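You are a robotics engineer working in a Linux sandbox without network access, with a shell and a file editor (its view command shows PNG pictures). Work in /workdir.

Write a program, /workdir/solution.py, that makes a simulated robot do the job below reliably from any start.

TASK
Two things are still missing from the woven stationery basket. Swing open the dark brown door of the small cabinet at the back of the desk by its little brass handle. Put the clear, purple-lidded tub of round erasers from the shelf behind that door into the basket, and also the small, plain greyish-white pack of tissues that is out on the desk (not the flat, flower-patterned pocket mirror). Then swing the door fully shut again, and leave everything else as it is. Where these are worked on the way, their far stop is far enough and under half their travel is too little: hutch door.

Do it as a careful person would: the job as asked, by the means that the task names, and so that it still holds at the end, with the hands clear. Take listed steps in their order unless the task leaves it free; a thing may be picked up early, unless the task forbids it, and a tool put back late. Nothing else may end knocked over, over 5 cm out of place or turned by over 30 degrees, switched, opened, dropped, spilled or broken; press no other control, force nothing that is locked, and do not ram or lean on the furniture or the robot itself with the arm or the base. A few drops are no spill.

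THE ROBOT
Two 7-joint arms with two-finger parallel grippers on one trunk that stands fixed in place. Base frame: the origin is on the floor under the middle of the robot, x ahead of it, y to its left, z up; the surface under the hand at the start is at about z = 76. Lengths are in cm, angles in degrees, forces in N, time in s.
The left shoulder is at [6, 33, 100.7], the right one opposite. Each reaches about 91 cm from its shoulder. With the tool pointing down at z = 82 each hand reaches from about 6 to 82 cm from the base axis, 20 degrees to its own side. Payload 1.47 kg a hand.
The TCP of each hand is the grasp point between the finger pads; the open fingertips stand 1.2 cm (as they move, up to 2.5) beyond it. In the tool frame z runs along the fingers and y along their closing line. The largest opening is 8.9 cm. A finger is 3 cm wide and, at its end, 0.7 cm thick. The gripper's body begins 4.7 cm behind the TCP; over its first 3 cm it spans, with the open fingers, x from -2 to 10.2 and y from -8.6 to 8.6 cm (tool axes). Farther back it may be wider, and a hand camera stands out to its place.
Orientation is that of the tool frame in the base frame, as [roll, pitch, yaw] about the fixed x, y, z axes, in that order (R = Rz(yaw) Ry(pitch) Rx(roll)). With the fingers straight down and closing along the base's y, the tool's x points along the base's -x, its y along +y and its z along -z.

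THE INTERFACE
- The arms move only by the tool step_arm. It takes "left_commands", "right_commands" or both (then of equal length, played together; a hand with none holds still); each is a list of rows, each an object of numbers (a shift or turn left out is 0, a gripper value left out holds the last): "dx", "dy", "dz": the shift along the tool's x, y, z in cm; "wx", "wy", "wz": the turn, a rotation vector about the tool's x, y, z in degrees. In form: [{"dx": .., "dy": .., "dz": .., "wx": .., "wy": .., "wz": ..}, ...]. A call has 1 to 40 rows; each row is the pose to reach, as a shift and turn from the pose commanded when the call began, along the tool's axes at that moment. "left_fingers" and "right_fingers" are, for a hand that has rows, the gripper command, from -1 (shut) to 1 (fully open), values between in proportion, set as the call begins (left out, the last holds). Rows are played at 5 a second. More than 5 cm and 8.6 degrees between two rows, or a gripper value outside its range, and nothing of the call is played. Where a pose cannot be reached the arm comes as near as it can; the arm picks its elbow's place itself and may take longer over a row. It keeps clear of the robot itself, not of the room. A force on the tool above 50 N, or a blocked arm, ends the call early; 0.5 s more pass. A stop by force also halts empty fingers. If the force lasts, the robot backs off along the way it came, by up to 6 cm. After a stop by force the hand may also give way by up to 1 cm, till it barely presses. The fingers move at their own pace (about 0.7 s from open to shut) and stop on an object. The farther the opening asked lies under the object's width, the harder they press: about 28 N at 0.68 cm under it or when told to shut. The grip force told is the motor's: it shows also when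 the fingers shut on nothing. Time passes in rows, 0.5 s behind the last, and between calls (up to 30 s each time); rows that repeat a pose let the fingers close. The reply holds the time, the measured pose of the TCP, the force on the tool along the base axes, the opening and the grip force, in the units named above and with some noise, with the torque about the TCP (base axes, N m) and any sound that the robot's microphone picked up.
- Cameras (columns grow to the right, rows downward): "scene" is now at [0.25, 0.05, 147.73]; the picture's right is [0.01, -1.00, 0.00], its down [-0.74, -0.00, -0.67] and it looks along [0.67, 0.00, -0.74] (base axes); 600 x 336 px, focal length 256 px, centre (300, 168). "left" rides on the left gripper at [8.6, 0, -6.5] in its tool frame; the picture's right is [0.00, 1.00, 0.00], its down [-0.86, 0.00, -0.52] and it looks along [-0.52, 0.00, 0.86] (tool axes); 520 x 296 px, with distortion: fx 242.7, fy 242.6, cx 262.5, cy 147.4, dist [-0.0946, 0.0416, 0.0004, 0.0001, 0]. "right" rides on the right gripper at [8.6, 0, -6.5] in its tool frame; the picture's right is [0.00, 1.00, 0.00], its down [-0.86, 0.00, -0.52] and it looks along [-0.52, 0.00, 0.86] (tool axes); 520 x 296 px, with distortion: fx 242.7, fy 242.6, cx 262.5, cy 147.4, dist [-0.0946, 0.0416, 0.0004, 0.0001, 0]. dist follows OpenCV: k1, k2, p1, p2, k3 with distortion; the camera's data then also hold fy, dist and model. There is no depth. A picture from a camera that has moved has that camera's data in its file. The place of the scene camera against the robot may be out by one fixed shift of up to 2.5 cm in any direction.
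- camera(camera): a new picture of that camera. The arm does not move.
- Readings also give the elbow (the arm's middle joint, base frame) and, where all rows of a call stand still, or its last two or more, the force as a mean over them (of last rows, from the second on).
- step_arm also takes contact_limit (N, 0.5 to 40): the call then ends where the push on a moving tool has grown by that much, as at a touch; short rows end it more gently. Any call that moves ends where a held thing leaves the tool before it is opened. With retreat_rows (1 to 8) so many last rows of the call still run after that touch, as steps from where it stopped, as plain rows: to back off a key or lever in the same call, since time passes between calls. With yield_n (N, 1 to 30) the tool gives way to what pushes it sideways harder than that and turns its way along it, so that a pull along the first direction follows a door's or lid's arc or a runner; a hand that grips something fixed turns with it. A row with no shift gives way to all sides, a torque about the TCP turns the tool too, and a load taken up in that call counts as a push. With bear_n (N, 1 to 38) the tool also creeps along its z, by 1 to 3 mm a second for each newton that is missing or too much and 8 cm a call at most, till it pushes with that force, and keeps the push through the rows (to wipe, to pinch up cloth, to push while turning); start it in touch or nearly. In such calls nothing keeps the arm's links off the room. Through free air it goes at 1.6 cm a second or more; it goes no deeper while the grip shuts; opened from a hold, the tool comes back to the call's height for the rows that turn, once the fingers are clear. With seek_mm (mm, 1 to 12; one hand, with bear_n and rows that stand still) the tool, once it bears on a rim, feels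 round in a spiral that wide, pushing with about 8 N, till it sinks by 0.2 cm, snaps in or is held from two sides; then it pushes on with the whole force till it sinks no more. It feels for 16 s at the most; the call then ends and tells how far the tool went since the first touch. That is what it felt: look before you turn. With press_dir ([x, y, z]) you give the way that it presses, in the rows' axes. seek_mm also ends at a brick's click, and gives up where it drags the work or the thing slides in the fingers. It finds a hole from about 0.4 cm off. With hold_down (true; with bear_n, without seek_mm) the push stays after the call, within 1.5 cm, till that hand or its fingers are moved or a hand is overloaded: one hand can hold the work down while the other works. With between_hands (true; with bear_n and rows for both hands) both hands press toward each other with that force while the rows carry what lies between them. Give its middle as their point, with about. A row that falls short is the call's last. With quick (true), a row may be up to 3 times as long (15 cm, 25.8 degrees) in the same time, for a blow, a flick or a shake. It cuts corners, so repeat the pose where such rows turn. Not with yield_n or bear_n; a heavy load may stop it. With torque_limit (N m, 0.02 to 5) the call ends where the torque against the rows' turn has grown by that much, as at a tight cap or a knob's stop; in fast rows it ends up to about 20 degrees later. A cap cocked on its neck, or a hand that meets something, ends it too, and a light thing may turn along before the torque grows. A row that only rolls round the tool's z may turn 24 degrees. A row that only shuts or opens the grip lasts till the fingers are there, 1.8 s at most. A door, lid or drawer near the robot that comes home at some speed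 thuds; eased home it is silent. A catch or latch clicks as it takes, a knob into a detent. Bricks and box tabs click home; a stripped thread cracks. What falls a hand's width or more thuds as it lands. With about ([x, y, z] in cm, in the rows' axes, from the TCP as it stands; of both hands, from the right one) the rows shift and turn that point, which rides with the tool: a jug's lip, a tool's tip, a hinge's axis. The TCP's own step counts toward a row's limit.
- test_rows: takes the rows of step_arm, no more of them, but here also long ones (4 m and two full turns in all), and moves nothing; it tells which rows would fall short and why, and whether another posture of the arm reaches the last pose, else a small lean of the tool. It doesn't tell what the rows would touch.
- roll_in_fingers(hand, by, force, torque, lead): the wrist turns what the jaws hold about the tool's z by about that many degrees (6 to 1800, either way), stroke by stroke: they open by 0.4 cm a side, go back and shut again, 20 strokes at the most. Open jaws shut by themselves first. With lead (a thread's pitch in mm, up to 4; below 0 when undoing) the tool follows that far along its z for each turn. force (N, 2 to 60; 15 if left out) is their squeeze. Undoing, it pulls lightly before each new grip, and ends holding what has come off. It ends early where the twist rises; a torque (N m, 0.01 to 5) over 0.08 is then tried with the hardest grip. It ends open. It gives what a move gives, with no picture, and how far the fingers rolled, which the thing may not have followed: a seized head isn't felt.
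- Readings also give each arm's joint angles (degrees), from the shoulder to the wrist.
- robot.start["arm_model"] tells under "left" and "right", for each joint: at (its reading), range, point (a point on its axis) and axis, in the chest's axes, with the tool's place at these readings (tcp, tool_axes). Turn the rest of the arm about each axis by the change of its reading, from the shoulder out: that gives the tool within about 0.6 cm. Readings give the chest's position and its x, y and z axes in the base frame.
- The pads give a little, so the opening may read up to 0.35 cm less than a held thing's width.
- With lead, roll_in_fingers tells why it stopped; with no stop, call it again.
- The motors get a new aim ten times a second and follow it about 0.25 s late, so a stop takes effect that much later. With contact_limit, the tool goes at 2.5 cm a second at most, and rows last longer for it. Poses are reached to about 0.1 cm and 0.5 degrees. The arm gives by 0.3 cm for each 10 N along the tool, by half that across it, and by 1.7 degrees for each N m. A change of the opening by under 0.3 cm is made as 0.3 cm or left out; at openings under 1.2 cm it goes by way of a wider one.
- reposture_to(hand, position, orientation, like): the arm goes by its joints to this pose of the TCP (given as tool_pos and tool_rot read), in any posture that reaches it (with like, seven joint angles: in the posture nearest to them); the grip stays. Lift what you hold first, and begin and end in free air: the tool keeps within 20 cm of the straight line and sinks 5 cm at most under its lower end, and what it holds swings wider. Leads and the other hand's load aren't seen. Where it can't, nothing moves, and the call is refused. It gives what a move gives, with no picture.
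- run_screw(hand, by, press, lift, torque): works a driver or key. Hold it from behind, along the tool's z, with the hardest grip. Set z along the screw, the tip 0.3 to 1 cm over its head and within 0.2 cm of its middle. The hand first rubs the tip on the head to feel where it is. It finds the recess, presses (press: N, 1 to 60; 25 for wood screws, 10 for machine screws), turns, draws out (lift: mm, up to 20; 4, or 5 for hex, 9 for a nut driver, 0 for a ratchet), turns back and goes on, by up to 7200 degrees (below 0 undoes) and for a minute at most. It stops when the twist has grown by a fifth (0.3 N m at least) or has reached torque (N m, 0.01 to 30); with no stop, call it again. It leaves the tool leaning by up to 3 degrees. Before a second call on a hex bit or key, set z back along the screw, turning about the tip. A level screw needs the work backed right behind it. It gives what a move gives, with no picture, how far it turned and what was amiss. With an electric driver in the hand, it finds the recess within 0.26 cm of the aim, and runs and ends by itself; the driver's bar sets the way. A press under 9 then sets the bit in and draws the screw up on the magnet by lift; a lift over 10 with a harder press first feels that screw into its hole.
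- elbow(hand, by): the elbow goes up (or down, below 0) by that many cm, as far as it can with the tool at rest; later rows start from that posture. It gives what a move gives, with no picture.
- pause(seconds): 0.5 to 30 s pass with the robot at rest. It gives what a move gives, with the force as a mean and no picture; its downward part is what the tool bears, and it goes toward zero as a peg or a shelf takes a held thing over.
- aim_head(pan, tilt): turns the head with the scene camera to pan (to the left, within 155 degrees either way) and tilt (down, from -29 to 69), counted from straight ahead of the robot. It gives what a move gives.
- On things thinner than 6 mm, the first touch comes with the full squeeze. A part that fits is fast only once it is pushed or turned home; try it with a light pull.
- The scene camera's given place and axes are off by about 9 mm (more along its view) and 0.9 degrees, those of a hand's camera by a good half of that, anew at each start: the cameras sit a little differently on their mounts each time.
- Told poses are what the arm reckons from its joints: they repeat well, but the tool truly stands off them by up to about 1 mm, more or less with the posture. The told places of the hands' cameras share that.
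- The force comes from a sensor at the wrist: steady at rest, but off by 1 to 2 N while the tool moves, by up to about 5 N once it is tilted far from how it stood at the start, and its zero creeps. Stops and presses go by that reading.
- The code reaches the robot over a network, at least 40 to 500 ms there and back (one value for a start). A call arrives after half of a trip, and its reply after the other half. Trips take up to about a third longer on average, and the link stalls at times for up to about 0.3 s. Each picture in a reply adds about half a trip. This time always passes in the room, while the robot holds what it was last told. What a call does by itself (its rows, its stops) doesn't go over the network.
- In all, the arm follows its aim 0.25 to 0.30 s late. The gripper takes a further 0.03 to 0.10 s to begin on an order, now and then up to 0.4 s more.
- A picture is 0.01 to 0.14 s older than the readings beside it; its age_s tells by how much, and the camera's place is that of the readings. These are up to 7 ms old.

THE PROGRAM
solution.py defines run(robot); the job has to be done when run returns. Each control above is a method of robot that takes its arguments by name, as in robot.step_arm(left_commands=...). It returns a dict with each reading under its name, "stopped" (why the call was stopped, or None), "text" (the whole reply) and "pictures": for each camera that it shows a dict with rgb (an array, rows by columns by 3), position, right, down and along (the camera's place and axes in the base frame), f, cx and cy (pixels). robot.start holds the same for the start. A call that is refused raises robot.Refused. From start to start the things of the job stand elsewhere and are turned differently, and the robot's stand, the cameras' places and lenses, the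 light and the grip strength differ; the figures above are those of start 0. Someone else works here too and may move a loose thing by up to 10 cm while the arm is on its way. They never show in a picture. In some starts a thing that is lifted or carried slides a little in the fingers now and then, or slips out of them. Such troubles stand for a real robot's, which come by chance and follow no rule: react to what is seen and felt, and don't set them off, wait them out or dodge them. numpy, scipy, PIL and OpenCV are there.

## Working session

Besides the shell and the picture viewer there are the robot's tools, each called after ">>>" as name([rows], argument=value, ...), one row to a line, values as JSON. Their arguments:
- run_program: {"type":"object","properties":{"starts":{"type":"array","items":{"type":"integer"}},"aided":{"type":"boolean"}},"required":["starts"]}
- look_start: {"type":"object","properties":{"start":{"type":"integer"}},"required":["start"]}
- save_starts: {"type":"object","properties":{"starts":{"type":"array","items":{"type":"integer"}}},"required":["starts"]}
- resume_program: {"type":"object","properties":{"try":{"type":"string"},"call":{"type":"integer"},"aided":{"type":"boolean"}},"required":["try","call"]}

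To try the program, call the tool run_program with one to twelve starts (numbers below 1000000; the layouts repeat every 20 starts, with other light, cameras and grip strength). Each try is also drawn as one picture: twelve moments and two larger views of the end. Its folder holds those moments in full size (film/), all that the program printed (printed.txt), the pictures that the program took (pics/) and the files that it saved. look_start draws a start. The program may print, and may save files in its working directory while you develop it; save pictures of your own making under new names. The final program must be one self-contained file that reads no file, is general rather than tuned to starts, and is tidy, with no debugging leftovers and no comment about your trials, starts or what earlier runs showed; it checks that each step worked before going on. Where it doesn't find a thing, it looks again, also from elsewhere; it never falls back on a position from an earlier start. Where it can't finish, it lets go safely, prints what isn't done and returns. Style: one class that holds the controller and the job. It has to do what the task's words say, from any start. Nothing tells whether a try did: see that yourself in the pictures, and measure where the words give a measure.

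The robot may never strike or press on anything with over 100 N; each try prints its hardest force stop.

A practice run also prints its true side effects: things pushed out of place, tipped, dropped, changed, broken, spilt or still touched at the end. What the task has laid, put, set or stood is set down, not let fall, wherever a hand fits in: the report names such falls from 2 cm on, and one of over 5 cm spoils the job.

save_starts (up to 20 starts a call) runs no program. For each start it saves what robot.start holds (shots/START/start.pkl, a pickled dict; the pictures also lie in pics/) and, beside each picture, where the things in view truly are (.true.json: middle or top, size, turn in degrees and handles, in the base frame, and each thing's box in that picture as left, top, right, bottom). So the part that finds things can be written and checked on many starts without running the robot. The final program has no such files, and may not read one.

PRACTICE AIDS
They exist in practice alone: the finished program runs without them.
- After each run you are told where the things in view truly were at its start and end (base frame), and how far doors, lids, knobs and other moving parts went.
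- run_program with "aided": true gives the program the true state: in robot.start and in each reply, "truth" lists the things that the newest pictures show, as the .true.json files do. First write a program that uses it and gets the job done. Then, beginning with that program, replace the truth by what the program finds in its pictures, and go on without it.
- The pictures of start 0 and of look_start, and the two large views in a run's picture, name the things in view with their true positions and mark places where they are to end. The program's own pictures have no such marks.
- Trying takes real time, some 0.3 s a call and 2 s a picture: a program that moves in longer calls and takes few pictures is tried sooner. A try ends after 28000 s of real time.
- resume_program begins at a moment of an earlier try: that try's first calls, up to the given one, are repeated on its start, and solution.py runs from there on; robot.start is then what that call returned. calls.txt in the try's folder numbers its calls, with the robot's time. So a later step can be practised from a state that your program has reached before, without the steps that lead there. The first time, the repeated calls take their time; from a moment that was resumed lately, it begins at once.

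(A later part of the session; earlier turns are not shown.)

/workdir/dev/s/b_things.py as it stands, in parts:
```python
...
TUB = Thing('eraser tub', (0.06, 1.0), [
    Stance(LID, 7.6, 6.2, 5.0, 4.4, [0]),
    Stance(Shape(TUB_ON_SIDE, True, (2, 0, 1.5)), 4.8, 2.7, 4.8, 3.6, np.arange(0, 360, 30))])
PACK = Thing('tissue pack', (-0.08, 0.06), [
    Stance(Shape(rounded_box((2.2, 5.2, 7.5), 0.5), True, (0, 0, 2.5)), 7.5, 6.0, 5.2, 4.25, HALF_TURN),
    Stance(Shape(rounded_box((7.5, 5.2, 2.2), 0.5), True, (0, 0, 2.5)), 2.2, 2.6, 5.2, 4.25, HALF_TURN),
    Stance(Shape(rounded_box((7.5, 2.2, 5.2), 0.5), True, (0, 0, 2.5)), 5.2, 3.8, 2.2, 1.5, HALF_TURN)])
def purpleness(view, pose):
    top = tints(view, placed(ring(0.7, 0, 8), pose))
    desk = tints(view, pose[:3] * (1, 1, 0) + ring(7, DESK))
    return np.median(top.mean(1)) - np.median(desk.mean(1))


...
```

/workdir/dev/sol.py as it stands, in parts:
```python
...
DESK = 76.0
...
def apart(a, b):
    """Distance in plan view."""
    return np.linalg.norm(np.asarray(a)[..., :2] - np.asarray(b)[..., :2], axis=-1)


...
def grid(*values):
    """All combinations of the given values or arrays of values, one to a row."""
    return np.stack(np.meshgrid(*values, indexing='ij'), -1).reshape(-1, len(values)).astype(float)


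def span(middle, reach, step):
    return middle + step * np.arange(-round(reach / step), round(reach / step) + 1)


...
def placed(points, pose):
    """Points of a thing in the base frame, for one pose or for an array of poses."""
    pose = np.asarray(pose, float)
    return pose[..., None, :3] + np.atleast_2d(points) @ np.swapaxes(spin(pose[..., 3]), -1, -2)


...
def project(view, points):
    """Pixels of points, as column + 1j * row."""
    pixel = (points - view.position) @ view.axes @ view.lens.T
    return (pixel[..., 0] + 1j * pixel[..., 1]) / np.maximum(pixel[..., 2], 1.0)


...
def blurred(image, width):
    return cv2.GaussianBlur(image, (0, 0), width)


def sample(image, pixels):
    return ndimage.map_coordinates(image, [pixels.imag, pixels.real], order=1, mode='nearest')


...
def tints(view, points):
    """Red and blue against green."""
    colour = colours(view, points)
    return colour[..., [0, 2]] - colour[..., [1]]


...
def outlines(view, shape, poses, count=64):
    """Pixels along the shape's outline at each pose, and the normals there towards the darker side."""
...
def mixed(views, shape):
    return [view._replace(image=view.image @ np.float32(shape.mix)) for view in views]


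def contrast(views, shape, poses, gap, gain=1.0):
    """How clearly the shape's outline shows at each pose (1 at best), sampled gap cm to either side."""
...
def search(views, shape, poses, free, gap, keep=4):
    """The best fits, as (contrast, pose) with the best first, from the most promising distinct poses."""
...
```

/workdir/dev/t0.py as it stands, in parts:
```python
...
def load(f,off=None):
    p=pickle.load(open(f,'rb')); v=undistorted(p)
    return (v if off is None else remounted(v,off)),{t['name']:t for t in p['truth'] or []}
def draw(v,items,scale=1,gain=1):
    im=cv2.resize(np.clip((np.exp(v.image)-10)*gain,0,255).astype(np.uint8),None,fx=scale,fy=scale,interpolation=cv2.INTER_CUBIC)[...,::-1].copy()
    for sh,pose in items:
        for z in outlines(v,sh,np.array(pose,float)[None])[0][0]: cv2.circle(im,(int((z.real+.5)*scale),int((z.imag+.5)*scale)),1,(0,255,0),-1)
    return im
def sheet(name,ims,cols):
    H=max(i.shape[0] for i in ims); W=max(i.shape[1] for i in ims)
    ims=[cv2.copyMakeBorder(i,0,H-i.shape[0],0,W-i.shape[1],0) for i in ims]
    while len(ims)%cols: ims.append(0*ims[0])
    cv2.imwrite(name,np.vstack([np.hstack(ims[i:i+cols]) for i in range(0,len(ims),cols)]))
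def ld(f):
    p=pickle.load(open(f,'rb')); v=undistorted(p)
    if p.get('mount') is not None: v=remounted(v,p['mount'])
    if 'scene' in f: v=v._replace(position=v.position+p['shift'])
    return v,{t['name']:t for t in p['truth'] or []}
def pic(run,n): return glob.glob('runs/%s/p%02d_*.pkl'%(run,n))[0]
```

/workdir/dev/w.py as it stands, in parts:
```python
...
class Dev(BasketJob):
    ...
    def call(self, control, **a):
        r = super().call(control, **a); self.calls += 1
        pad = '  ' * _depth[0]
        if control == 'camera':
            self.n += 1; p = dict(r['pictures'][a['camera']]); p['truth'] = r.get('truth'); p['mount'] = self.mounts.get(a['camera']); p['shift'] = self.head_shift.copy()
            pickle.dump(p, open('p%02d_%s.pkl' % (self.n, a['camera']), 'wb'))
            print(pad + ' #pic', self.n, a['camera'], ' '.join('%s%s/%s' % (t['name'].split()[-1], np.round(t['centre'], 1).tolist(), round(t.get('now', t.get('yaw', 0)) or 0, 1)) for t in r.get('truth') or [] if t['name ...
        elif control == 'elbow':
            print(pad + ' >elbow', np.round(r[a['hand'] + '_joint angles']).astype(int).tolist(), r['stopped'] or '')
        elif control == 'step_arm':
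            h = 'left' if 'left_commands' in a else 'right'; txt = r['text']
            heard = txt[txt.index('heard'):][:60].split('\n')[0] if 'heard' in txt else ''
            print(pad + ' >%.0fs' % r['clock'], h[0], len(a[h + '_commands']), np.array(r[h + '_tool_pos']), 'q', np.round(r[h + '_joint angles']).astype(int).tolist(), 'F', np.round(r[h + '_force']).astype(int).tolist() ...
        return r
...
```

```bash
cd /workdir; for s in 40 44; do echo == $s; grep -E 'stow|carry|#pic|spot_on|sight_on_desk|purple|search' runs/020_start$s/printed.txt | sed -n '/^stow/,$p' | grep -v 'spot_on_shelf' | cut -c1-190 | sed -n '/= carry moved/,$p' | head -75 | grep -E -B7 -A12 'carry\(' | grep -vE '^--' | head -60; done
```

```text
== 40
     ~purple -0.00
  = spot_on_desk ([37.01, 10.7, 83.5, 16.53],[18.26, 28.35, 83.5, -0.87])
     ~search 638 ((0.28,[107.25, 12.38, 101.09, 0.0]),(0.25,[106.46, 9.75, 101.09, 0.0])) 0.0s
  spot_on_desk(eraser tub,view)
     ~search 6490 ((0.98,[44.57, 0.68, 83.6, 0.0]),(0.67,[51.2, 6.08, 83.6, 0.0]),(0.67,[72.67, 34.16, 83.6, 0.0])) 0.2s
     ~purple 0.14
  = spot_on_desk ([44.57, 0.68, 83.6, 0.0])
  carry(eraser tub,[44.57, 0.68, 83.6, 0.0])
      sight_on_desk(right,eraser tub,[44.57, 0.68, 83.6, 0.0])
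         #pic 21 right door[75.3, 36.3, 104.5]/98.9 tub[43.1, 0.4, 79.6]/-75.0 basket[68.3, -10.6, 80.9]/-90.0 pack[35.7, 10.6, 79.7]/-75.0
         ~search 289 ((0.93,[43.06, 0.38, 83.6, 0.0]),(0.93,[43.06, 0.37, 83.6, 0.0]),(0.22,[51.03, 3.01, 83.6, 0.0])) 0.0s
         ~purple 0.08
         ~search 3468 ((0.53,[40.13, 0.13, 80.8, 348.56]),(0.53,[40.13, 0.13, 80.8, -11.43]),(0.51,[42.85, -0.9, 80.8, 148.88])) 0.2s
      = sight_on_desk (stance7.6,[43.06, 0.38, 83.6, 0.0])
      sight_on_desk(right,eraser tub,[43.06, 0.38, 83.6, 0.0])
         #pic 22 right door[75.3, 36.3, 104.5]/98.9 tub[43.1, 0.4, 79.6]/-75.0 basket[68.3, -10.6, 80.9]/-90.0 pack[35.7, 10.6, 79.7]/-75.0
         ~search 289 ((0.81,[43.11, 0.35, 83.6, 0.0]),(0.80,[43.11, 0.35, 83.6, 0.0]),(0.30,[45.14, 5.67, 83.6, 0.0])) 0.0s
         ~purple 0.11
         ~search 3468 ((0.53,[39.43, -2.1, 80.8, 92.1]),(0.49,[42.15, -1.04, 80.8, 165.18]),(0.43,[39.29, -1.47, 80.8, 303.15])) 0.2s
      = sight_on_desk (stance7.6,[43.11, 0.35, 83.6, 0.0])
     ~purple -0.00
  = spot_on_desk ([37.03, 10.7, 83.5, 16.1],[18.26, 28.35, 83.5, -0.45])
  spot_on_desk(tissue pack,view)
     ~search 19464 ((0.97,[37.03, 10.7, 83.5, 16.1]),(0.84,[18.26, 28.35, 83.5, -0.45]),(0.60,[18.41, -20.09, 83.5, 0.1])) 0.6s
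     ~purple -0.01
     ~purple -0.00
  = spot_on_desk ([37.03, 10.7, 83.5, 16.1],[18.26, 28.35, 83.5, -0.45])
  carry(tissue pack,[37.03, 10.7, 83.5, 16.1])
      sight_on_desk(right,tissue pack,[37.03, 10.7, 83.5, 16.1])
         #pic 26 right door[75.3, 36.3, 104.5]/98.9 tub[62.1, -22.6, 80.5]/135.0 basket[68.3, -10.6, 80.9]/-90.0 pack[35.7, 10.6, 79.7]/-75.0
         ~search 1734 ((0.77,[35.77, 10.59, 83.5, 14.78]),(0.77,[35.77, 10.59, 83.5, 194.79]),(0.77,[35.77, 10.59, 83.5, 14.79])) 0.2s
         ~purple -0.02
         ~search 1734 ((0.45,[34.7, 9.05, 78.2, 103.87]),(0.43,[34.23, 10.77, 78.2, 108.34]),(0.28,[34.83, 9.08, 78.2, 142.5])) 0.1s
         ~search 1734 ((0.46,[34.48, 11.12, 81.2, 106.08]),(0.45,[34.97, 9.41, 81.2, 106.1]),(0.44,[35.75, 9.74, 81.2, 124.24])) 0.1s
      = sight_on_desk (stance7.5,[35.77, 10.59, 83.5, 14.78])
      sight_on_desk(right,tissue pack,[35.77, 10.59, 83.5, 14.78])
         #pic 27 right door[75.3, 36.3, 104.5]/98.9 tub[62.1, -22.6, 80.5]/135.0 basket[68.3, -10.6, 80.9]/-90.0 pack[35.7, 10.6, 79.7]/-75.0
         ~search 1734 ((0.77,[35.78, 10.57, 83.5, 15.13]),(0.77,[35.78, 10.57, 83.5, 15.13]),(0.34,[37.7, 9.14, 83.5, 93.14])) 0.2s
         ~purple -0.02
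         ~search 1734 ((0.54,[33.31, 9.72, 78.2, 105.4]),(0.54,[33.31, 9.72, 78.2, 105.41]),(0.31,[32.75, 10.65, 78.2, -0.53])) 0.1s
== 44
     ~purple -0.00
  = spot_on_desk ([39.35, 8.88, 83.5, 18.89],[39.35, 8.88, 83.5, 18.91],[17.86, 28.64, 83.5, 4.2])
     ~search 638 ((0.29,[107.36, 10.08, 101.21, 0.0]),(0.27,[107.38, 14.2, 101.21, 0.0])) 0.0s
  spot_on_desk(eraser tub,view)
     ~search 6490 ((0.98,[44.59, -4.79, 83.6, 0.0]),(0.71,[72.25, 33.96, 83.6, 0.0]),(0.69,[51.21, 6.15, 83.6, 0.0])) 0.2s
     ~purple 0.15
  = spot_on_desk ([44.59, -4.79, 83.6, 0.0])
  carry(eraser tub,[44.59, -4.79, 83.6, 0.0])
      sight_on_desk(right,eraser tub,[44.59, -4.79, 83.6, 0.0])
         #pic 21 right door[75.3, 36.2, 104.5]/98.6 tub[43.1, -4.9, 79.6]/-93.0 basket[68.3, -10.5, 80.9]/-90.0 pack[38.2, 8.8, 79.7]/109.0
         ~search 289 ((0.92,[43.18, -4.92, 83.6, 0.0]),(0.92,[43.17, -4.93, 83.6, 0.0]),(0.23,[49.58, -7.14, 83.6, 0.0])) 0.0s
         ~purple 0.08
         ~search 3468 ((0.54,[42.28, -5.98, 80.8, 118.69]),(0.53,[42.28, -3.9, 80.8, 245.01]),(0.46,[39.78, -5.42, 80.8, 46.44])) 0.2s
      = sight_on_desk (stance7.6,[43.18, -4.92, 83.6, 0.0])
      sight_on_desk(right,eraser tub,[43.18, -4.92, 83.6, 0.0])
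         #pic 22 right door[75.3, 36.2, 104.5]/98.6 tub[43.1, -4.9, 79.6]/-93.0 basket[68.3, -10.5, 80.9]/-90.0 pack[38.2, 8.8, 79.7]/109.0
         ~search 289 ((0.82,[43.15, -4.95, 83.6, 0.0]),(0.82,[43.15, -4.96, 83.6, 0.0]),(0.25,[46.03, 0.38, 83.6, 0.0])) 0.0s
         ~purple 0.12
         ~search 3468 ((0.55,[39.15, -7.0, 80.8, 101.38]),(0.47,[39.08, -6.93, 80.8, 309.24]),(0.42,[41.35, -6.85, 80.8, 137.69])) 0.2s
      = sight_on_desk (stance7.6,[43.15, -4.95, 83.6, 0.0])
  = spot_on_desk ([39.35, 8.88, 83.5, 18.97],[39.34, 8.88, 83.5, 18.98],[17.86, 28.62, 83.5, 4.2])
  spot_on_desk(tissue pack,view)
     ~search 19452 ((1.00,[39.35, 8.88, 83.5, 18.97]),(1.00,[39.34, 8.88, 83.5, 18.98]),(0.81,[17.86, 28.62, 83.5, 4.2])) 0.6s
     ~purple -0.02
     ~purple -0.02
     ~purple -0.00
  = spot_on_desk ([39.35, 8.88, 83.5, 18.97],[39.34, 8.88, 83.5, 18.98],[17.86, 28.62, 83.5, 4.2])
  carry(tissue pack,[39.35, 8.88, 83.5, 18.97])
      sight_on_desk(right,tissue pack,[39.35, 8.88, 83.5, 18.97])
         #pic 26 right door[75.3, 36.2, 104.5]/98.6 tub[61.6, -21.5, 80.5]/117.0 basket[68.3, -10.5, 80.9]/-90.0 pack[38.2, 8.8, 79.7]/109.0
         ~search 1734 ((0.74,[38.51, 8.82, 83.5, 19.54]),(0.74,[38.51, 8.82, 83.5, 19.46]),(0.46,[37.66, 8.66, 83.5, 167.83])) 0.2s
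         ~purple -0.04
         ~search 1734 ((0.45,[36.95, 9.09, 78.2, 111.83]),(0.35,[34.49, 8.15, 78.2, 109.49]),(0.33,[33.71, 7.1, 78.2, 21.64])) 0.1s
         ~search 1734 ((0.51,[37.76, 7.69, 81.2, 111.16]),(0.45,[38.04, 9.55, 81.2, 90.57]),(0.34,[40.7, 6.73, 81.2, -2.41])) 0.1s
      = sight_on_desk (stance7.5,[38.51, 8.82, 83.5, 19.54])
      sight_on_desk(right,tissue pack,[38.51, 8.82, 83.5, 19.54])
         #pic 27 right door[75.3, 36.2, 104.5]/98.6 tub[61.6, -21.5, 80.5]/117.0 basket[68.3, -10.5, 80.9]/-90.0 pack[38.2, 8.8, 79.7]/109.0
         ~search 1734 ((0.71,[38.38, 8.8, 83.5, 19.22]),(0.71,[38.38, 8.8, 83.5, 199.22]),(0.37,[40.39, 7.37, 83.5, 92.94])) 0.1s
         ~purple -0.01
         ~search 1734 ((0.57,[35.55, 7.95, 78.2, 110.19]),(0.38,[36.01, 8.61, 78.2, 128.29]),(0.29,[35.47, 9.14, 78.2, 20.93])) 0.1s
```

```bash
cd /workdir; cat > dev/stats.py <<'EOF'
import re,glob,sys,collections,numpy as np
S=collections.defaultdict(list)
for f in sum([glob.glob('runs/%s_start*/printed.txt'%r) for r in sys.argv[1:]],[]):
    L=open(f).read().split('\n'); run=f.split('/')[1]
    for i,l in enumerate(L):
        m=re.match(r' *(sight_on_desk|spot_on_desk|spot_on_shelf|sight_on_shelf|spot_hutch|spot_basket|measure_hutch)\((.*)',l)
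        if m:
            what='tub' if 'eraser' in l else 'pack' if 'tissue' in l else ''
            k=0;p=0; ind=len(l)-len(l.lstrip())
            for l2 in L[i+1:]:
                if len(l2)-len(l2.lstrip())<=ind: break
                if '~search' in l2:
                    S[m.group(1),what,'score',k].append((float(re.search(r'\(\((-?[\d.]+)',l2).group(1)),run)); k+=1
                if '~purple' in l2 and not p: S[m.group(1),what,'purple',k].append((float(l2.split()[-1]),run)); p=1
        if '~mount' in l: S['mount'].append((int(l.split()[-1]),run))
for k,v in S.items():
    v.sort(); a=[x[0] for x in v]; print(k,len(a),'min',a[:5],v[0][1],'med',np.median(a),'max',a[-3:])
EOF
python3 dev/stats.py 019 020
```

```text
('spot_hutch', '', 'score', 0) 20 min [0.57, 0.61, 0.67, 0.68, 0.68] 019_start28 med 0.72 max [0.78, 0.79, 0.8]
('spot_hutch', '', 'score', 1) 20 min [0.1, 0.69, 0.77, 0.81, 0.83] 019_start28 med 0.84 max [0.89, 0.9, 0.91]
('spot_basket', '', 'score', 0) 20 min [0.32, 0.34, 0.38, 0.4, 0.4] 020_start49 med 0.43 max [0.46, 0.48, 0.49]
mount 38 min [658, 690, 747, 791, 850] 019_start34 med 1089.5 max [1212, 1229, 1237]
('measure_hutch', '', 'score', 0) 20 min [0.46, 0.47, 0.52, 0.52, 0.54] 020_start44 med 0.625 max [0.68, 0.68, 0.68]
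('measure_hutch', '', 'score', 1) 20 min [0.42, 0.43, 0.43, 0.44, 0.45] 020_start53 med 0.485 max [0.56, 0.57, 0.58]
('spot_on_desk', 'pack', 'score', 0) 141 min [0.58, 0.58, 0.62, 0.62, 0.62] 019_start28 med 0.97 max [0.99, 1.0, 1.0]
('spot_on_desk', 'pack', 'purple', 1) 105 min [-0.03, -0.03, -0.03, -0.03, -0.03] 019_start27 med -0.02 max [-0.0, -0.0, 0.01]
('spot_on_shelf', '', 'score', 0) 61 min [0.18, 0.19, 0.19, 0.19, 0.2] 019_start22 med 0.33 max [0.98, 0.99, 0.99]
('sight_on_shelf', '', 'score', 0) 60 min [0.87, 0.87, 0.9, 0.92, 0.92] 019_start26 med 0.98 max [0.98, 0.98, 0.98]
('spot_on_desk', 'tub', 'score', 0) 41 min [0.62, 0.64, 0.66, 0.67, 0.68] 019_start34 med 0.92 max [0.98, 0.98, 0.99]
('spot_on_desk', 'tub', 'purple', 1) 21 min [0.13, 0.13, 0.13, 0.14, 0.14] 019_start36 med 0.14 max [0.15, 0.15, 0.15]
('sight_on_desk', 'tub', 'score', 0) 42 min [0.74, 0.75, 0.76, 0.78, 0.78] 020_start49 med 0.875 max [0.95, 0.95, 0.95]
('sight_on_desk', 'tub', 'purple', 1) 42 min [0.08, 0.08, 0.08, 0.08, 0.08] 019_start28 med 0.11 max [0.13, 0.13, 0.13]
('sight_on_desk', 'tub', 'score', 1) 42 min [0.43, 0.46, 0.46, 0.46, 0.46] 020_start50 med 0.495 max [0.55, 0.59, 0.6]
('sight_on_desk', 'pack', 'score', 0) 42 min [0.49, 0.5, 0.61, 0.62, 0.63] 020_start40 med 0.795 max [0.92, 0.95, 0.98]
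('sight_on_desk', 'pack', 'purple', 1) 40 min [-0.04, -0.03, -0.03, -0.03, -0.03] 020_start44 med -0.02 max [-0.01, -0.01, -0.0]
('sight_on_desk', 'pack', 'score', 1) 42 min [0.3, 0.32, 0.32, 0.34, 0.34] 020_start59 med 0.45 max [0.59, 0.59, 0.62]
('sight_on_desk', 'pack', 'score', 2) 42 min [0.37, 0.4, 0.41, 0.41, 0.41] 020_start57 med 0.505 max [0.57, 0.58, 0.64]
('spot_hutch', '', 'score', 2) 1 min [0.87] 019_start28 med 0.87 max [0.87]
```

```bash
cd /workdir; cat > dev/t7.py <<'EOF'
exec(open('dev/t0.py').read())
import re
cases=[]
for f in sorted(glob.glob('runs/01[89]_start*/printed.txt')+glob.glob('runs/020_start*/printed.txt')):
    L=open(f).read().split('\n'); run=f.split('/')[1]
    for i,l in enumerate(L):
        m=re.match(r' *sight_on_desk\((\w+),(.*?),(\[.*\])\)',l)
        if m:
            n=int(re.search(r'#pic (\d+)',L[i+1]).group(1)); sc=float(re.search(r'\(\((-?[\d.]+)',L[i+2]).group(1)); pose=eval(re.search(r'(\[.*?\])',L[i+2]).group(1))
            cases.append((run,n,m.group(2),np.array(eval(m.group(3))),sc,pose))
pickle.dump(cases,open('dev/cases.pkl','wb'))
ims=[]
for run,n,th,near,sc,pose in sorted([c for c in cases if 'pack' in c[2]],key=lambda c:c[4])[:9]:
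    v,t=ld(pic(run,n)); print(run,n,sc,pose,t.get('mini tissue pack',{}).get('centre'))
    ims.append(draw(v,[(PACK.stances[0].shape,pose)],1,1.5))
sheet('dev/o.png',ims,3)
EOF
python3 dev/t7.py
```

```text
018_start14 48 0.17 [39.97, 11.69, 83.5, 116.95] [64.9, -17.3, 78.9]
018_start14 35 0.18 [40.4, 11.81, 83.5, 117.49] [64.9, -17.3, 78.9]
018_start14 41 0.18 [40.91, 11.34, 83.5, 95.89] [64.9, -17.3, 78.9]
018_start14 53 0.18 [40.61, 11.13, 83.5, 110.29] [64.9, -17.3, 78.9]
018_start14 30 0.19 [40.23, 11.71, 83.5, 116.78] [64.9, -17.3, 78.9]
018_start14 75 0.19 [40.4, 11.77, 83.5, 120.36] [64.9, -17.3, 78.9]
018_start14 64 0.21 [40.28, 11.12, 83.5, 99.3] [64.9, -17.3, 78.9]
018_start14 70 0.21 [40.66, 11.28, 83.5, 96.94] [64.9, -17.3, 78.9]
018_start14 80 0.22 [40.13, 11.57, 83.5, 120.43] [64.9, -17.3, 78.9]
```

View /workdir/dev/o.png

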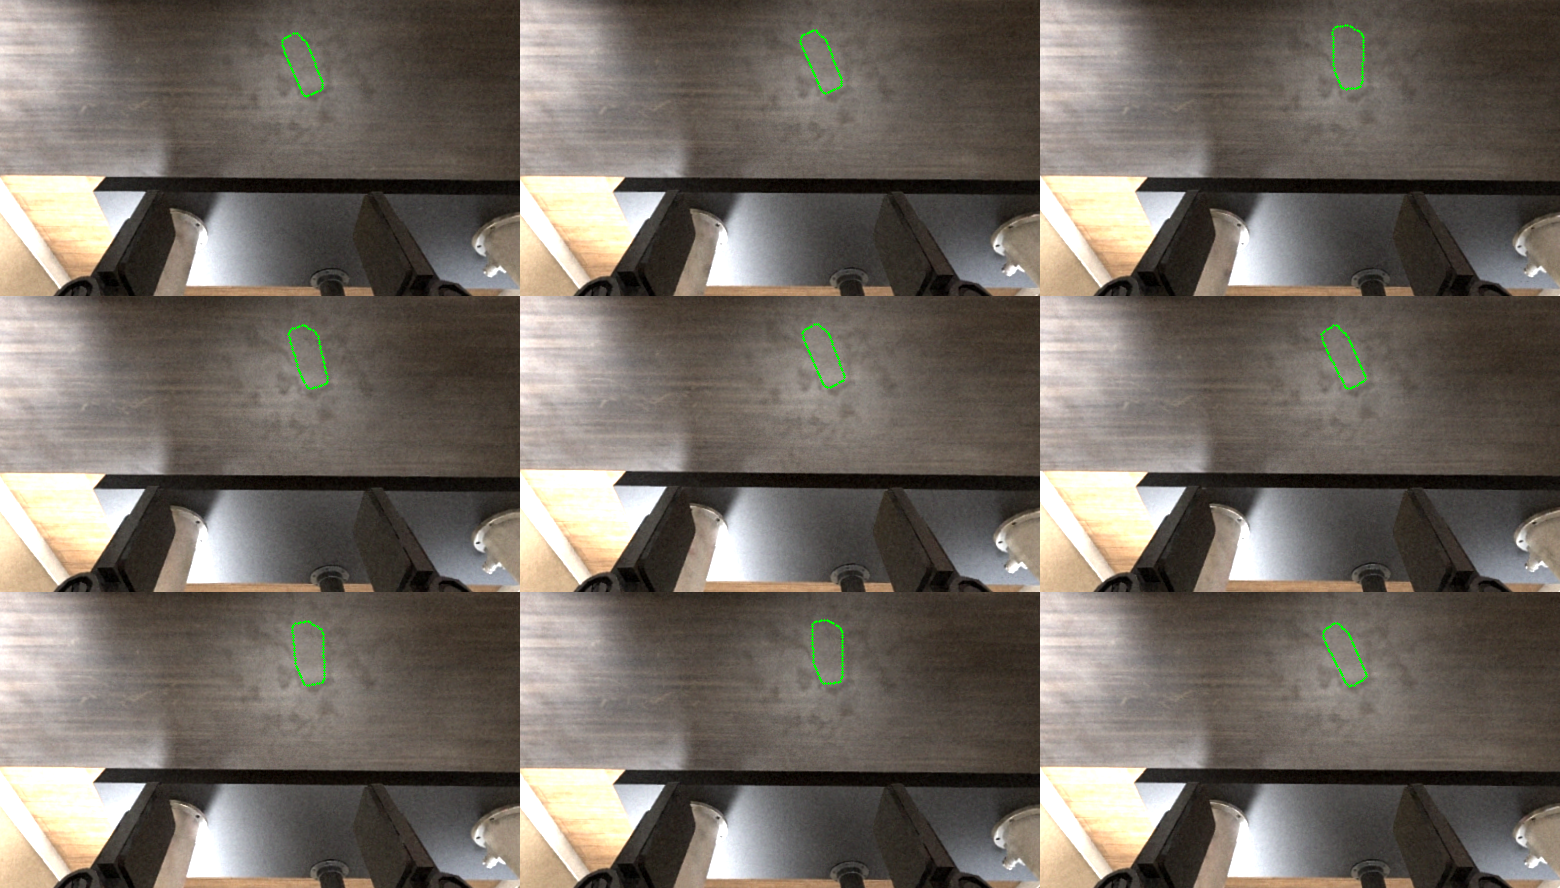

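```bash
cd /workdir; cat > dev/t8.py <<'EOF'
exec(open('dev/t0.py').read())
cases=pickle.load(open('dev/cases.pkl','rb'))
ims=[];keep=[]
for c in sorted(cases,key=lambda c:c[4]):
    run,n,th,near,sc,pose=c
    v,t=ld(pic(run,n)); T=t.get('mini tissue pack' if 'pack' in th else 'eraser tub')
    there=T is not None and apart(T['centre'],near)<7
    keep.append((*c,T if there else None))
    if there and 'pack' in th and len(ims)<9:
        print(run,n,sc,pose,T['centre'],T['yaw']); ims.append(draw(v,[(PACK.stances[0].shape,pose)],1,1.2))
pickle.dump(keep,open('dev/cases2.pkl','wb'))
sheet('dev/o.png',ims,3)
EOF
python3 dev/t8.py
```

```text
018_start19 32 0.47 [17.51, 8.03, 83.5, 0.16] [23.4, 9.4, 77.1] -136.0
020_start51 27 0.61 [30.34, 10.3, 83.5, 75.93] [30.4, 10.4, 79.7] 166.0
020_start57 27 0.62 [36.51, 10.62, 83.5, 63.05] [36.5, 10.7, 79.7] -28.0
018_start18 27 0.63 [40.35, 13.4, 83.5, 105.26] [40.4, 13.4, 79.7] 15.0
020_start51 26 0.63 [30.32, 10.33, 83.5, 76.76] [30.4, 10.4, 79.7] 166.0
018_start18 28 0.66 [40.28, 13.47, 83.5, 104.73] [40.4, 13.4, 79.7] 15.0
020_start57 26 0.66 [36.54, 10.72, 83.5, 63.26] [36.5, 10.7, 79.7] -28.0
019_start28 27 0.67 [38.16, 10.93, 83.5, 19.44] [38.1, 11.0, 79.7] 110.0
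018_start4 26 0.68 [38.25, 8.78, 83.5, 18.54] [38.2, 8.8, 79.7] 109.0
```

View /workdir/dev/o.png

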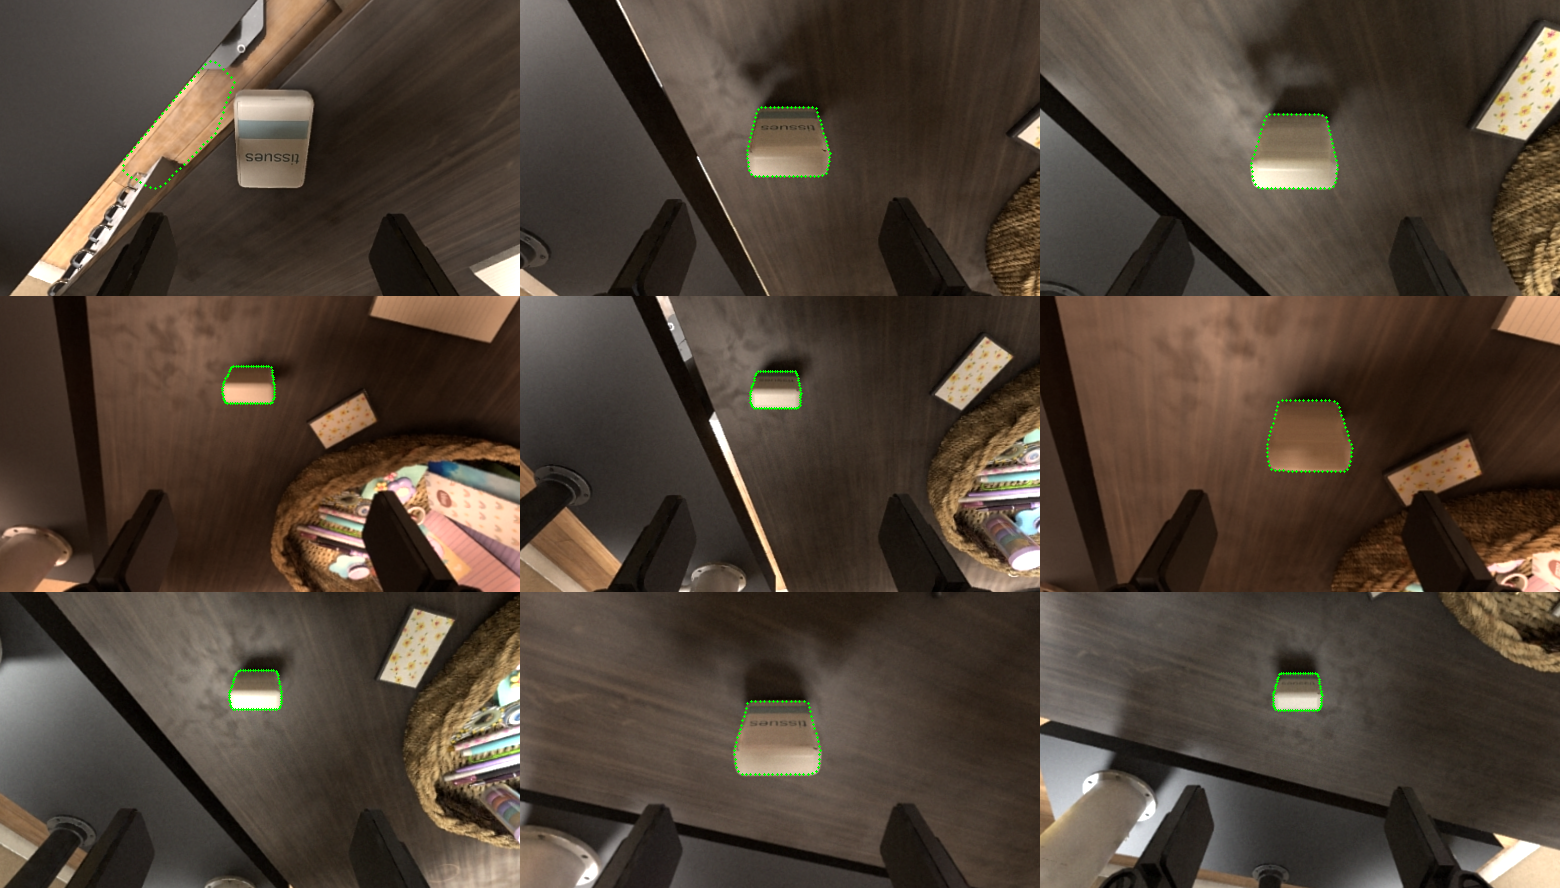

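```bash
cd /workdir; cat > dev/t9.py <<'EOF'
exec(open('dev/t0.py').read())
cases=pickle.load(open('dev/cases2.pkl','rb'))
rng=np.random.default_rng(0); out=[]
def fits(v,thing,near):
    r=[]
    for k,stance in enumerate(thing.stances):
        poses = grid(span(near[0], 7, 0.9), span(near[1], 7, 0.9), [DESK + stance.height], stance.yaws)
        r.append((k,*search([v], stance.shape, poses, (0, 1, 3)[:min(len(stance.yaws) + 1, 3)], 0.7, 3)[0]))
    return r
seen=set()
for run,n,th,near,sc,pose,T in cases:
    if T is None and (run,th) in seen: continue
    if T is None: seen.add((run,th))
    v,t=ld(pic(run,n)); thing=PACK if 'pack' in th else TUB
    out.append((run,n,thing.name,'true' if T else 'none',fits(v,thing,near),T))
    b=t.get('woven basket')
    if b and v.position[2]>103 and rng.random()<.7:
        b=np.array(b['centre'])
        for name,p in (('mirror',b+(-14.2,16,0)),('card',b+(-15,37,0)),('basket',b+(-20,0,0))):
            px=project(v,np.r_[p[:2],DESK])
            if 40<px.real<480 and 30<px.imag<220:
                for thing in (PACK,TUB): out.append((run,n,thing.name,name,fits(v,thing,p),None))
pickle.dump(out,open('dev/fits.pkl','wb')); print(len(out))
EOF
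time python3 dev/t9.py
cat > dev/t10.py <<'EOF'
exec(open('dev/t0.py').read())
import collections
out=pickle.load(open('dev/fits.pkl','rb')); S=collections.defaultdict(list)
for run,n,name,kind,fs,T in out:
    v,t=ld(pic(run,n)); thing=PACK if 'pack' in name else TUB
    for k,sc,pose in fs:
        st=thing.stances[k]; kk=kind
        if T:
            if apart(pose,T['centre'])<0.8 and abs(T['centre'][2]-DESK-st.height/2)<.6: kk='RIGHT'
            else: kk='wrongstance'
        m=mixed([v],st.shape)
        g=[contrast(m,st.shape,pose[None],gap,gain)[0] for gap,gain in ((.35,1),(.35,2),(.35,4),(.2,2))]
        ext=np.abs(st.shape.points).max(0)*.7
        top=tints(v._replace(image=blurred(v.image,.7)),placed(grid(np.linspace(-ext[0],ext[0],15),np.linspace(-ext[1],ext[1],15),[0]),pose))
        S[name,k,kk].append([*g,purpleness(v,pose),np.median(top[:,1])-np.percentile(top[:,1],10)])
for k in sorted(S):
    a=np.array(S[k]); print(k,len(a),'min',a.min(0),'max',a.max(0))
EOF
python3 dev/t10.py
```

```text
257
('eraser tub', 0, 'RIGHT') 56 min [0.74 0.91 0.93 0.73 0.08 0.  ] max [0.95 1.   1.   1.   0.13 0.06]
('eraser tub', 0, 'basket') 36 min [ 0.22  0.26  0.26  0.25 -0.25  0.01] max [0.94 1.   1.   1.   0.13 0.47]
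('eraser tub', 0, 'card') 5 min [ 0.34  0.37  0.39  0.34 -0.02  0.  ] max [0.43 0.52 0.61 0.43 0.02 0.03]
('eraser tub', 0, 'mirror') 18 min [ 0.37  0.43  0.44  0.35 -0.05  0.  ] max [ 0.56  0.68  0.74  0.6  -0.    0.28]
('eraser tub', 1, 'basket') 36 min [ 0.34  0.34  0.32  0.31 -0.06  0.02] max [0.64 0.69 0.77 0.66 0.16 0.29]
('eraser tub', 1, 'card') 5 min [ 0.46  0.48  0.44  0.46 -0.02  0.02] max [0.63 0.71 0.81 0.64 0.01 0.08]
('eraser tub', 1, 'mirror') 18 min [ 0.49  0.5   0.5   0.42 -0.05  0.09] max [0.93 0.96 0.98 0.89 0.   0.24]
('eraser tub', 1, 'wrongstance') 56 min [0.44 0.48 0.44 0.39 0.08 0.01] max [0.6  0.69 0.82 0.55 0.13 0.2 ]
('tissue pack', 0, 'RIGHT') 78 min [ 0.61  0.64  0.63  0.65 -0.04  0.01] max [ 0.98  1.    1.    1.   -0.    0.05]
('tissue pack', 0, 'basket') 36 min [ 0.2   0.25  0.28  0.28 -0.07  0.01] max [0.75 0.83 0.87 0.72 0.11 0.54]
('tissue pack', 0, 'card') 5 min [ 0.39  0.4   0.4   0.39 -0.03  0.  ] max [0.58 0.63 0.73 0.6  0.01 0.04]
('tissue pack', 0, 'mirror') 18 min [ 0.27  0.22  0.16  0.27 -0.07  0.03] max [0.76 0.81 0.84 0.79 0.15 0.17]
('tissue pack', 0, 'none') 4 min [ 0.18  0.32  0.47  0.24 -0.03  0.01] max [0.51 0.56 0.6  0.51 0.01 0.05]
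('tissue pack', 0, 'wrongstance') 1 min [ 0.54  0.58  0.59  0.47 -0.01  0.14] max [ 0.54  0.58  0.59  0.47 -0.01  0.14]
('tissue pack', 1, 'RIGHT') 1 min [ 0.94  0.99  1.    0.99 -0.03  0.06] max [ 0.94  0.99  1.    0.99 -0.03  0.06]
('tissue pack', 1, 'basket') 36 min [ 0.31  0.37  0.37  0.36 -0.06  0.01] max [0.55 0.62 0.66 0.65 0.11 0.27]
('tissue pack', 1, 'card') 5 min [ 0.5   0.51  0.51  0.51 -0.01  0.01] max [ 0.57  0.64  0.72  0.58 -0.    0.02]
('tissue pack', 1, 'mirror') 18 min [ 0.46  0.47  0.47  0.43 -0.07  0.07] max [0.75 0.83 0.89 0.78 0.09 0.17]
('tissue pack', 1, 'none') 4 min [ 0.14  0.26  0.42  0.17 -0.02  0.01] max [0.89 0.97 1.   0.94 0.01 0.08]
('tissue pack', 1, 'wrongstance') 78 min [ 0.32  0.31  0.28  0.26 -0.05  0.01] max [0.63 0.74 0.84 0.65 0.02 0.13]
('tissue pack', 2, 'basket') 36 min [ 0.3   0.39  0.4   0.35 -0.07  0.01] max [0.73 0.84 0.89 0.8  0.02 0.36]
('tissue pack', 2, 'card') 5 min [ 0.41  0.45  0.5   0.4  -0.01  0.01] max [0.57 0.63 0.72 0.59 0.01 0.04]
('tissue pack', 2, 'mirror') 18 min [ 0.45  0.39  0.34  0.28 -0.05  0.03] max [0.97 0.99 1.   0.96 0.01 0.19]
('tissue pack', 2, 'none') 4 min [ 0.2   0.36  0.47  0.27 -0.02  0.01] max [0.56 0.61 0.63 0.63 0.   0.12]
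('tissue pack', 2, 'wrongstance') 79 min [ 0.36  0.39  0.42  0.33 -0.04  0.01] max [0.63 0.73 0.82 0.63 0.01 0.08]
real	1m32.991s
user	1m31.578s
sys	0m0.894s
```

```bash
cd /workdir; cat > dev/t11.py <<'EOF'
exec(open('dev/t0.py').read())
out=pickle.load(open('dev/fits.pkl','rb')); rowsM=[];R=[]
def meas(v,st,pose):
    rim=outlines(v,st.shape,pose[None])[0][0]; c=rim.mean()
    px=(c+(rim-c)*np.linspace(.1,.8,8)[:,None]).ravel()
    im=blurred(v.image,.7); y=sample(im[...,1]-im[...,2],px); r=sample(im[...,0]-im[...,1],px); g=sample(im[...,1],px)
    return np.percentile(y,90)-np.median(y), np.percentile(y,95)-np.percentile(y,40), y.std(), r.std()
ims=[]
for run,n,name,kind,fs,T in out:
    if 'pack' not in name: continue
    v,t=ld(pic(run,n)); thing=PACK
    for k,sc,pose in fs:
        st=thing.stances[k]
        right=T and apart(pose,T['centre'])<0.8 and abs(T['centre'][2]-DESK-st.height/2)<.6
        if right: R.append(meas(v,st,pose)); 
        if (sc>.55 and not T) or (right and k): 
            print(run,n,kind,k,round(sc,2),np.round(meas(v,st,pose),2),round(purpleness(v,pose),2),pose[:2].round())
            if sc>.6 and len(ims)<12 and (sc>.7 or kind!='mirror'): ims.append(cv2.resize(draw(v,[(st.shape,pose)]),None,fx=.75,fy=.75))
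print(np.max(R,0),np.median(R,0))
sheet('dev/o.png',ims,4)
EOF
python3 dev/t11.py
```

```text
018_start19 32 true 1 0.94 [0.08 0.12 0.06 0.07] -0.03 [23.  9.]
020_start40 30 none 2 0.56 [0.11 0.13 0.05 0.05] 0.0 [21. 26.]
018_start19 31 none 1 0.89 [0.01 0.02 0.03 0.04] -0.02 [23.  9.]
020_start57 26 mirror 1 0.7 [0.17 0.28 0.09 0.04] -0.02 [55.  5.]
020_start57 26 mirror 2 0.89 [0.17 0.27 0.09 0.04] -0.02 [53.  6.]
020_start57 26 basket 2 0.57 [0.04 0.09 0.04 0.02] -0.05 [ 52. -18.]
020_start50 26 mirror 1 0.73 [0.11 0.21 0.07 0.03] -0.02 [54.  5.]
020_start50 26 mirror 2 0.63 [0.14 0.2  0.08 0.03] -0.01 [53.  6.]
018_start19 28 mirror 1 0.69 [0.15 0.25 0.09 0.04] -0.01 [54.  0.]
018_start19 28 mirror 2 0.66 [0.16 0.25 0.09 0.04] 0.01 [53.  1.]
019_start38 26 mirror 1 0.65 [0.13 0.19 0.07 0.03] -0.03 [54. 11.]
019_start38 26 mirror 2 0.97 [0.13 0.2  0.07 0.03] -0.03 [53. 12.]
018_start14 26 mirror 1 0.63 [0.11 0.17 0.06 0.03] -0.01 [54. 10.]
018_start14 26 mirror 2 0.62 [0.12 0.17 0.06 0.03] -0.0 [53. 11.]
018_start14 26 card 0 0.58 [0.04 0.07 0.03 0.02] -0.02 [53. 40.]
019_start26 26 mirror 1 0.63 [0.12 0.18 0.07 0.04] -0.02 [54.  5.]
019_start26 26 card 0 0.57 [0.01 0.03 0.02 0.02] 0.01 [57. 21.]
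019_start26 26 card 1 0.56 [0.01 0.02 0.02 0.02] -0.0 [61. 22.]
019_start26 26 card 2 0.57 [0.01 0.02 0.02 0.02] 0.0 [60. 23.]
020_start55 26 mirror 1 0.72 [0.12 0.21 0.08 0.03] -0.03 [54. 10.]
020_start55 26 basket 0 0.56 [0.19 0.27 0.14 0.1 ] -0.04 [55. -8.]
020_start55 26 basket 2 0.58 [0.09 0.13 0.1  0.06] 0.01 [ 56. -13.]
020_start59 26 mirror 1 0.72 [0.14 0.25 0.08 0.04] -0.01 [54.  1.]
020_start59 26 mirror 2 0.67 [0.16 0.24 0.08 0.04] 0.01 [53.  1.]
020_start52 26 mirror 1 0.75 [0.15 0.2  0.08 0.03] -0.03 [55. -5.]
020_start52 26 mirror 2 0.9 [0.13 0.22 0.08 0.03] -0.02 [53. -4.]
020_start53 26 mirror 0 0.76 [0.11 0.22 0.07 0.04] -0.02 [54.  8.]
020_start53 26 mirror 1 0.67 [0.13 0.23 0.08 0.03] -0.05 [54.  6.]
019_start21 27 mirror 1 0.66 [0.13 0.21 0.08 0.04] -0.02 [55. -5.]
019_start21 27 mirror 2 0.96 [0.12 0.21 0.08 0.03] -0.04 [53. -4.]
019_start21 27 basket 2 0.61 [0.04 0.07 0.04 0.02] -0.06 [ 52. -29.]
020_start49 21 card 1 0.57 [0.01 0.02 0.02 0.01] -0.01 [55. -5.]
020_start44 21 basket 0 0.75 [0.01 0.01 0.01 0.01] 0.09 [42. -5.]
020_start44 21 basket 2 0.66 [0.04 0.06 0.03 0.02] -0.02 [56. -3.]
020_start57 21 basket 0 0.66 [0.06 0.09 0.04 0.02] -0.04 [ 50. -12.]
020_start57 21 basket 2 0.64 [0.05 0.08 0.04 0.02] -0.05 [ 50. -13.]
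018_start1 27 mirror 1 0.65 [0.13 0.19 0.07 0.03] -0.02 [54. -4.]
018_start1 27 mirror 2 0.95 [0.13 0.2  0.07 0.03] -0.04 [53. -3.]
018_start1 27 basket 2 0.72 [0.04 0.07 0.03 0.02] -0.03 [ 52. -28.]
018_start19 21 mirror 1 0.69 [0.14 0.23 0.08 0.04] -0.02 [55.  0.]
018_start19 21 mirror 2 0.7 [0.14 0.23 0.08 0.03] -0.03 [53.  2.]
018_start5 21 basket 0 0.66 [0.01 0.01 0.01 0.01] 0.09 [42.  0.]
018_start5 21 basket 2 0.65 [0.11 0.16 0.05 0.08] -0.02 [55.  0.]
018_start8 58 mirror 0 0.62 [0.04 0.06 0.07 0.05] -0.05 [52. -1.]
018_start8 58 mirror 2 0.59 [0.04 0.07 0.08 0.05] -0.05 [53.  1.]
018_start8 58 basket 0 0.62 [0.04 0.06 0.07 0.05] -0.05 [52. -1.]
019_start26 21 basket 0 0.61 [0.06 0.09 0.04 0.02] -0.04 [ 50. -10.]
019_start26 21 basket 2 0.64 [0.06 0.09 0.04 0.03] -0.02 [ 50. -11.]
020_start43 21 basket 0 0.66 [0.04 0.06 0.03 0.04] -0.06 [ 50. -11.]
020_start43 21 basket 2 0.66 [0.07 0.13 0.05 0.04] -0.06 [ 51. -17.]
020_start49 16 mirror 1 0.62 [0.14 0.26 0.09 0.04] -0.03 [ 54. -24.]
020_start49 16 mirror 2 0.68 [0.17 0.25 0.09 0.03] -0.03 [ 53. -24.]
020_start51 21 basket 0 0.55 [0.04 0.05 0.03 0.02] -0.0 [ 55. -10.]
020_start51 21 basket 1 0.55 [0.03 0.07 0.03 0.01] -0.01 [ 56. -11.]
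020_start59 21 basket 0 0.58 [0.05 0.07 0.04 0.03] -0.06 [ 50. -17.]
020_start59 21 basket 2 0.63 [0.05 0.09 0.04 0.03] -0.06 [ 51. -20.]
018_start4 21 basket 0 0.7 [0.01 0.01 0.01 0.01] 0.09 [41. -5.]
018_start8 34 mirror 0 0.6 [0.04 0.06 0.07 0.04] -0.06 [52. -2.]
018_start8 34 mirror 2 0.62 [0.04 0.07 0.09 0.05] -0.05 [53.  1.]
018_start8 34 basket 0 0.6 [0.04 0.06 0.07 0.04] -0.06 [52. -2.]
018_start8 62 mirror 0 0.58 [0.17 0.21 0.11 0.06] -0.02 [53.  1.]
018_start8 62 mirror 2 0.64 [0.13 0.19 0.07 0.09] 0.01 [59. -2.]
019_start22 21 basket 0 0.75 [0.01 0.01 0.01 0.  ] 0.11 [ 42. -15.]
020_start52 21 basket 2 0.65 [0.03 0.05 0.03 0.01] 0.01 [ 56. -19.]
020_start53 21 basket 0 0.64 [0.05 0.08 0.04 0.03] -0.07 [ 50. -11.]
020_start53 21 basket 2 0.7 [0.05 0.08 0.04 0.03] -0.06 [ 50. -13.]
019_start21 22 basket 2 0.65 [0.05 0.07 0.04 0.02] -0.05 [ 50. -22.]
020_start45 22 basket 0 0.74 [0.03 0.05 0.03 0.02] -0.06 [ 51. -10.]
020_start45 22 basket 2 0.73 [0.04 0.06 0.03 0.02] -0.04 [ 51. -12.]
018_start8 46 mirror 0 0.6 [0.04 0.05 0.06 0.04] -0.05 [52. -2.]
018_start8 46 mirror 2 0.62 [0.04 0.06 0.08 0.05] -0.04 [53.  1.]
018_start8 54 basket 2 0.57 [0.05 0.09 0.04 0.04] -0.03 [ 51. -11.]
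[0.13 0.14 0.06 0.07] [0.03 0.05 0.03 0.03]
```

View /workdir/dev/o.png

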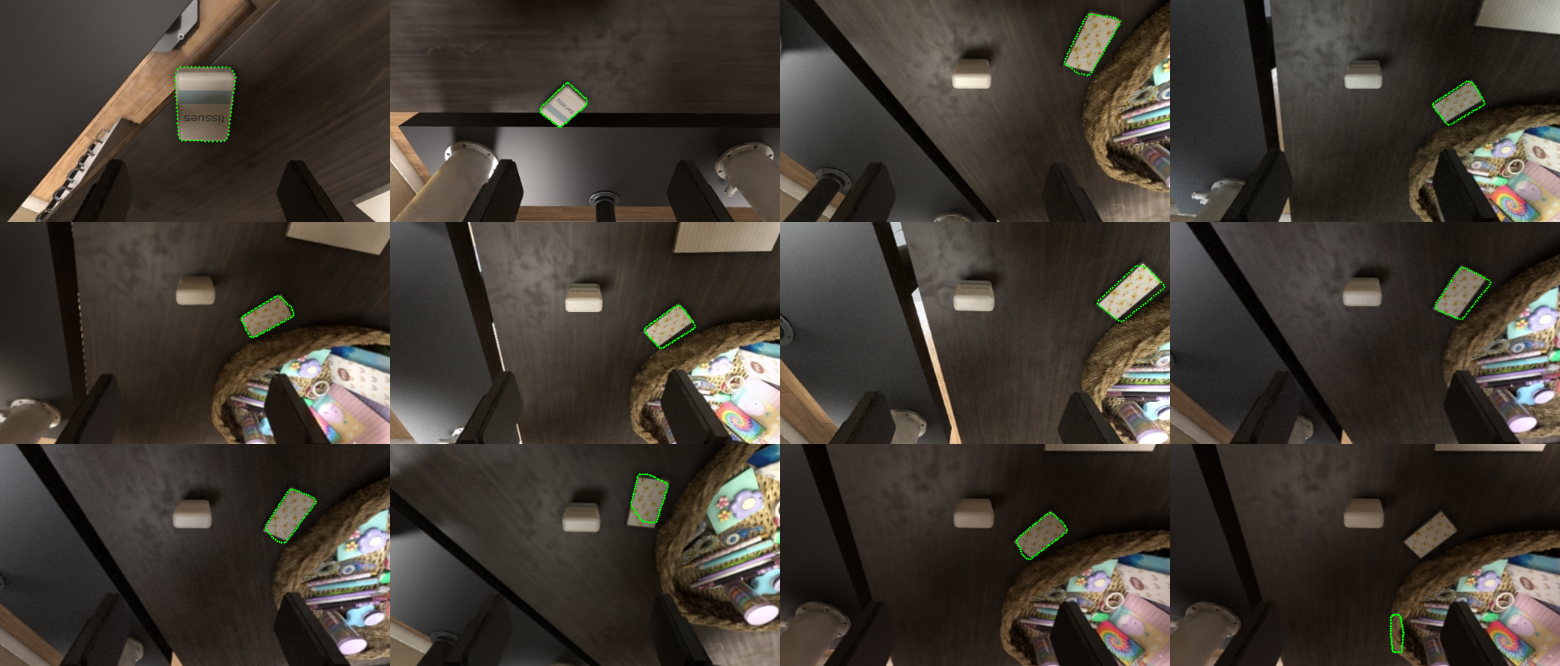

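```bash
cd /workdir; cat > dev/t11.py <<'EOF'
exec(open('dev/t0.py').read())
out=pickle.load(open('dev/fits.pkl','rb')); M=[];R=[]
def meas(v,st,pose):
    rim=outlines(v,st.shape,pose[None])[0][0]; c=rim.mean()
    px=(c+(rim-c)*np.linspace(.1,.75,8)[:,None]).ravel()
    y=blurred(v.image[...,0]-v.image[...,2],.8); y2=blurred(v.image[...,1]-v.image[...,2],.8); r=[]
    for im in (y,y2):
      for cm in (1.0,1.6):
        size=max(int(cm*v.lens[0,0]/np.linalg.norm(pose[:3]-v.position)),3)
        r.append(np.percentile(sample(ndimage.white_tophat(im,size),px),92))
    return r
for run,n,name,kind,fs,T in out:
    if 'pack' not in name: continue
    v,t=ld(pic(run,n)); thing=PACK
    for k,sc,pose in fs:
        st=thing.stances[k]
        right=T and apart(pose,T['centre'])<0.8 and abs(T['centre'][2]-DESK-st.height/2)<.6
        if right or (kind=='none' and sc>.85): R.append(meas(v,st,pose))
        if sc>.55 and kind=='mirror' and 'start8' not in run: M.append(meas(v,st,pose))
print(np.sort(R,0)[-4:],np.median(R,0)); print(np.sort(M,0)[:4],np.median(M,0))
EOF
python3 dev/t11.py
```

```text
[[0.05 0.12 0.03 0.06]
 [0.05 0.13 0.03 0.06]
 [0.05 0.13 0.03 0.07]
 [0.05 0.14 0.04 0.07]] [0.03 0.05 0.02 0.03]
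[[0.14 0.2  0.09 0.16]
 [0.16 0.21 0.1  0.17]
 [0.16 0.22 0.12 0.17]
 [0.17 0.23 0.12 0.18]] [0.19 0.26 0.14 0.2 ]
```

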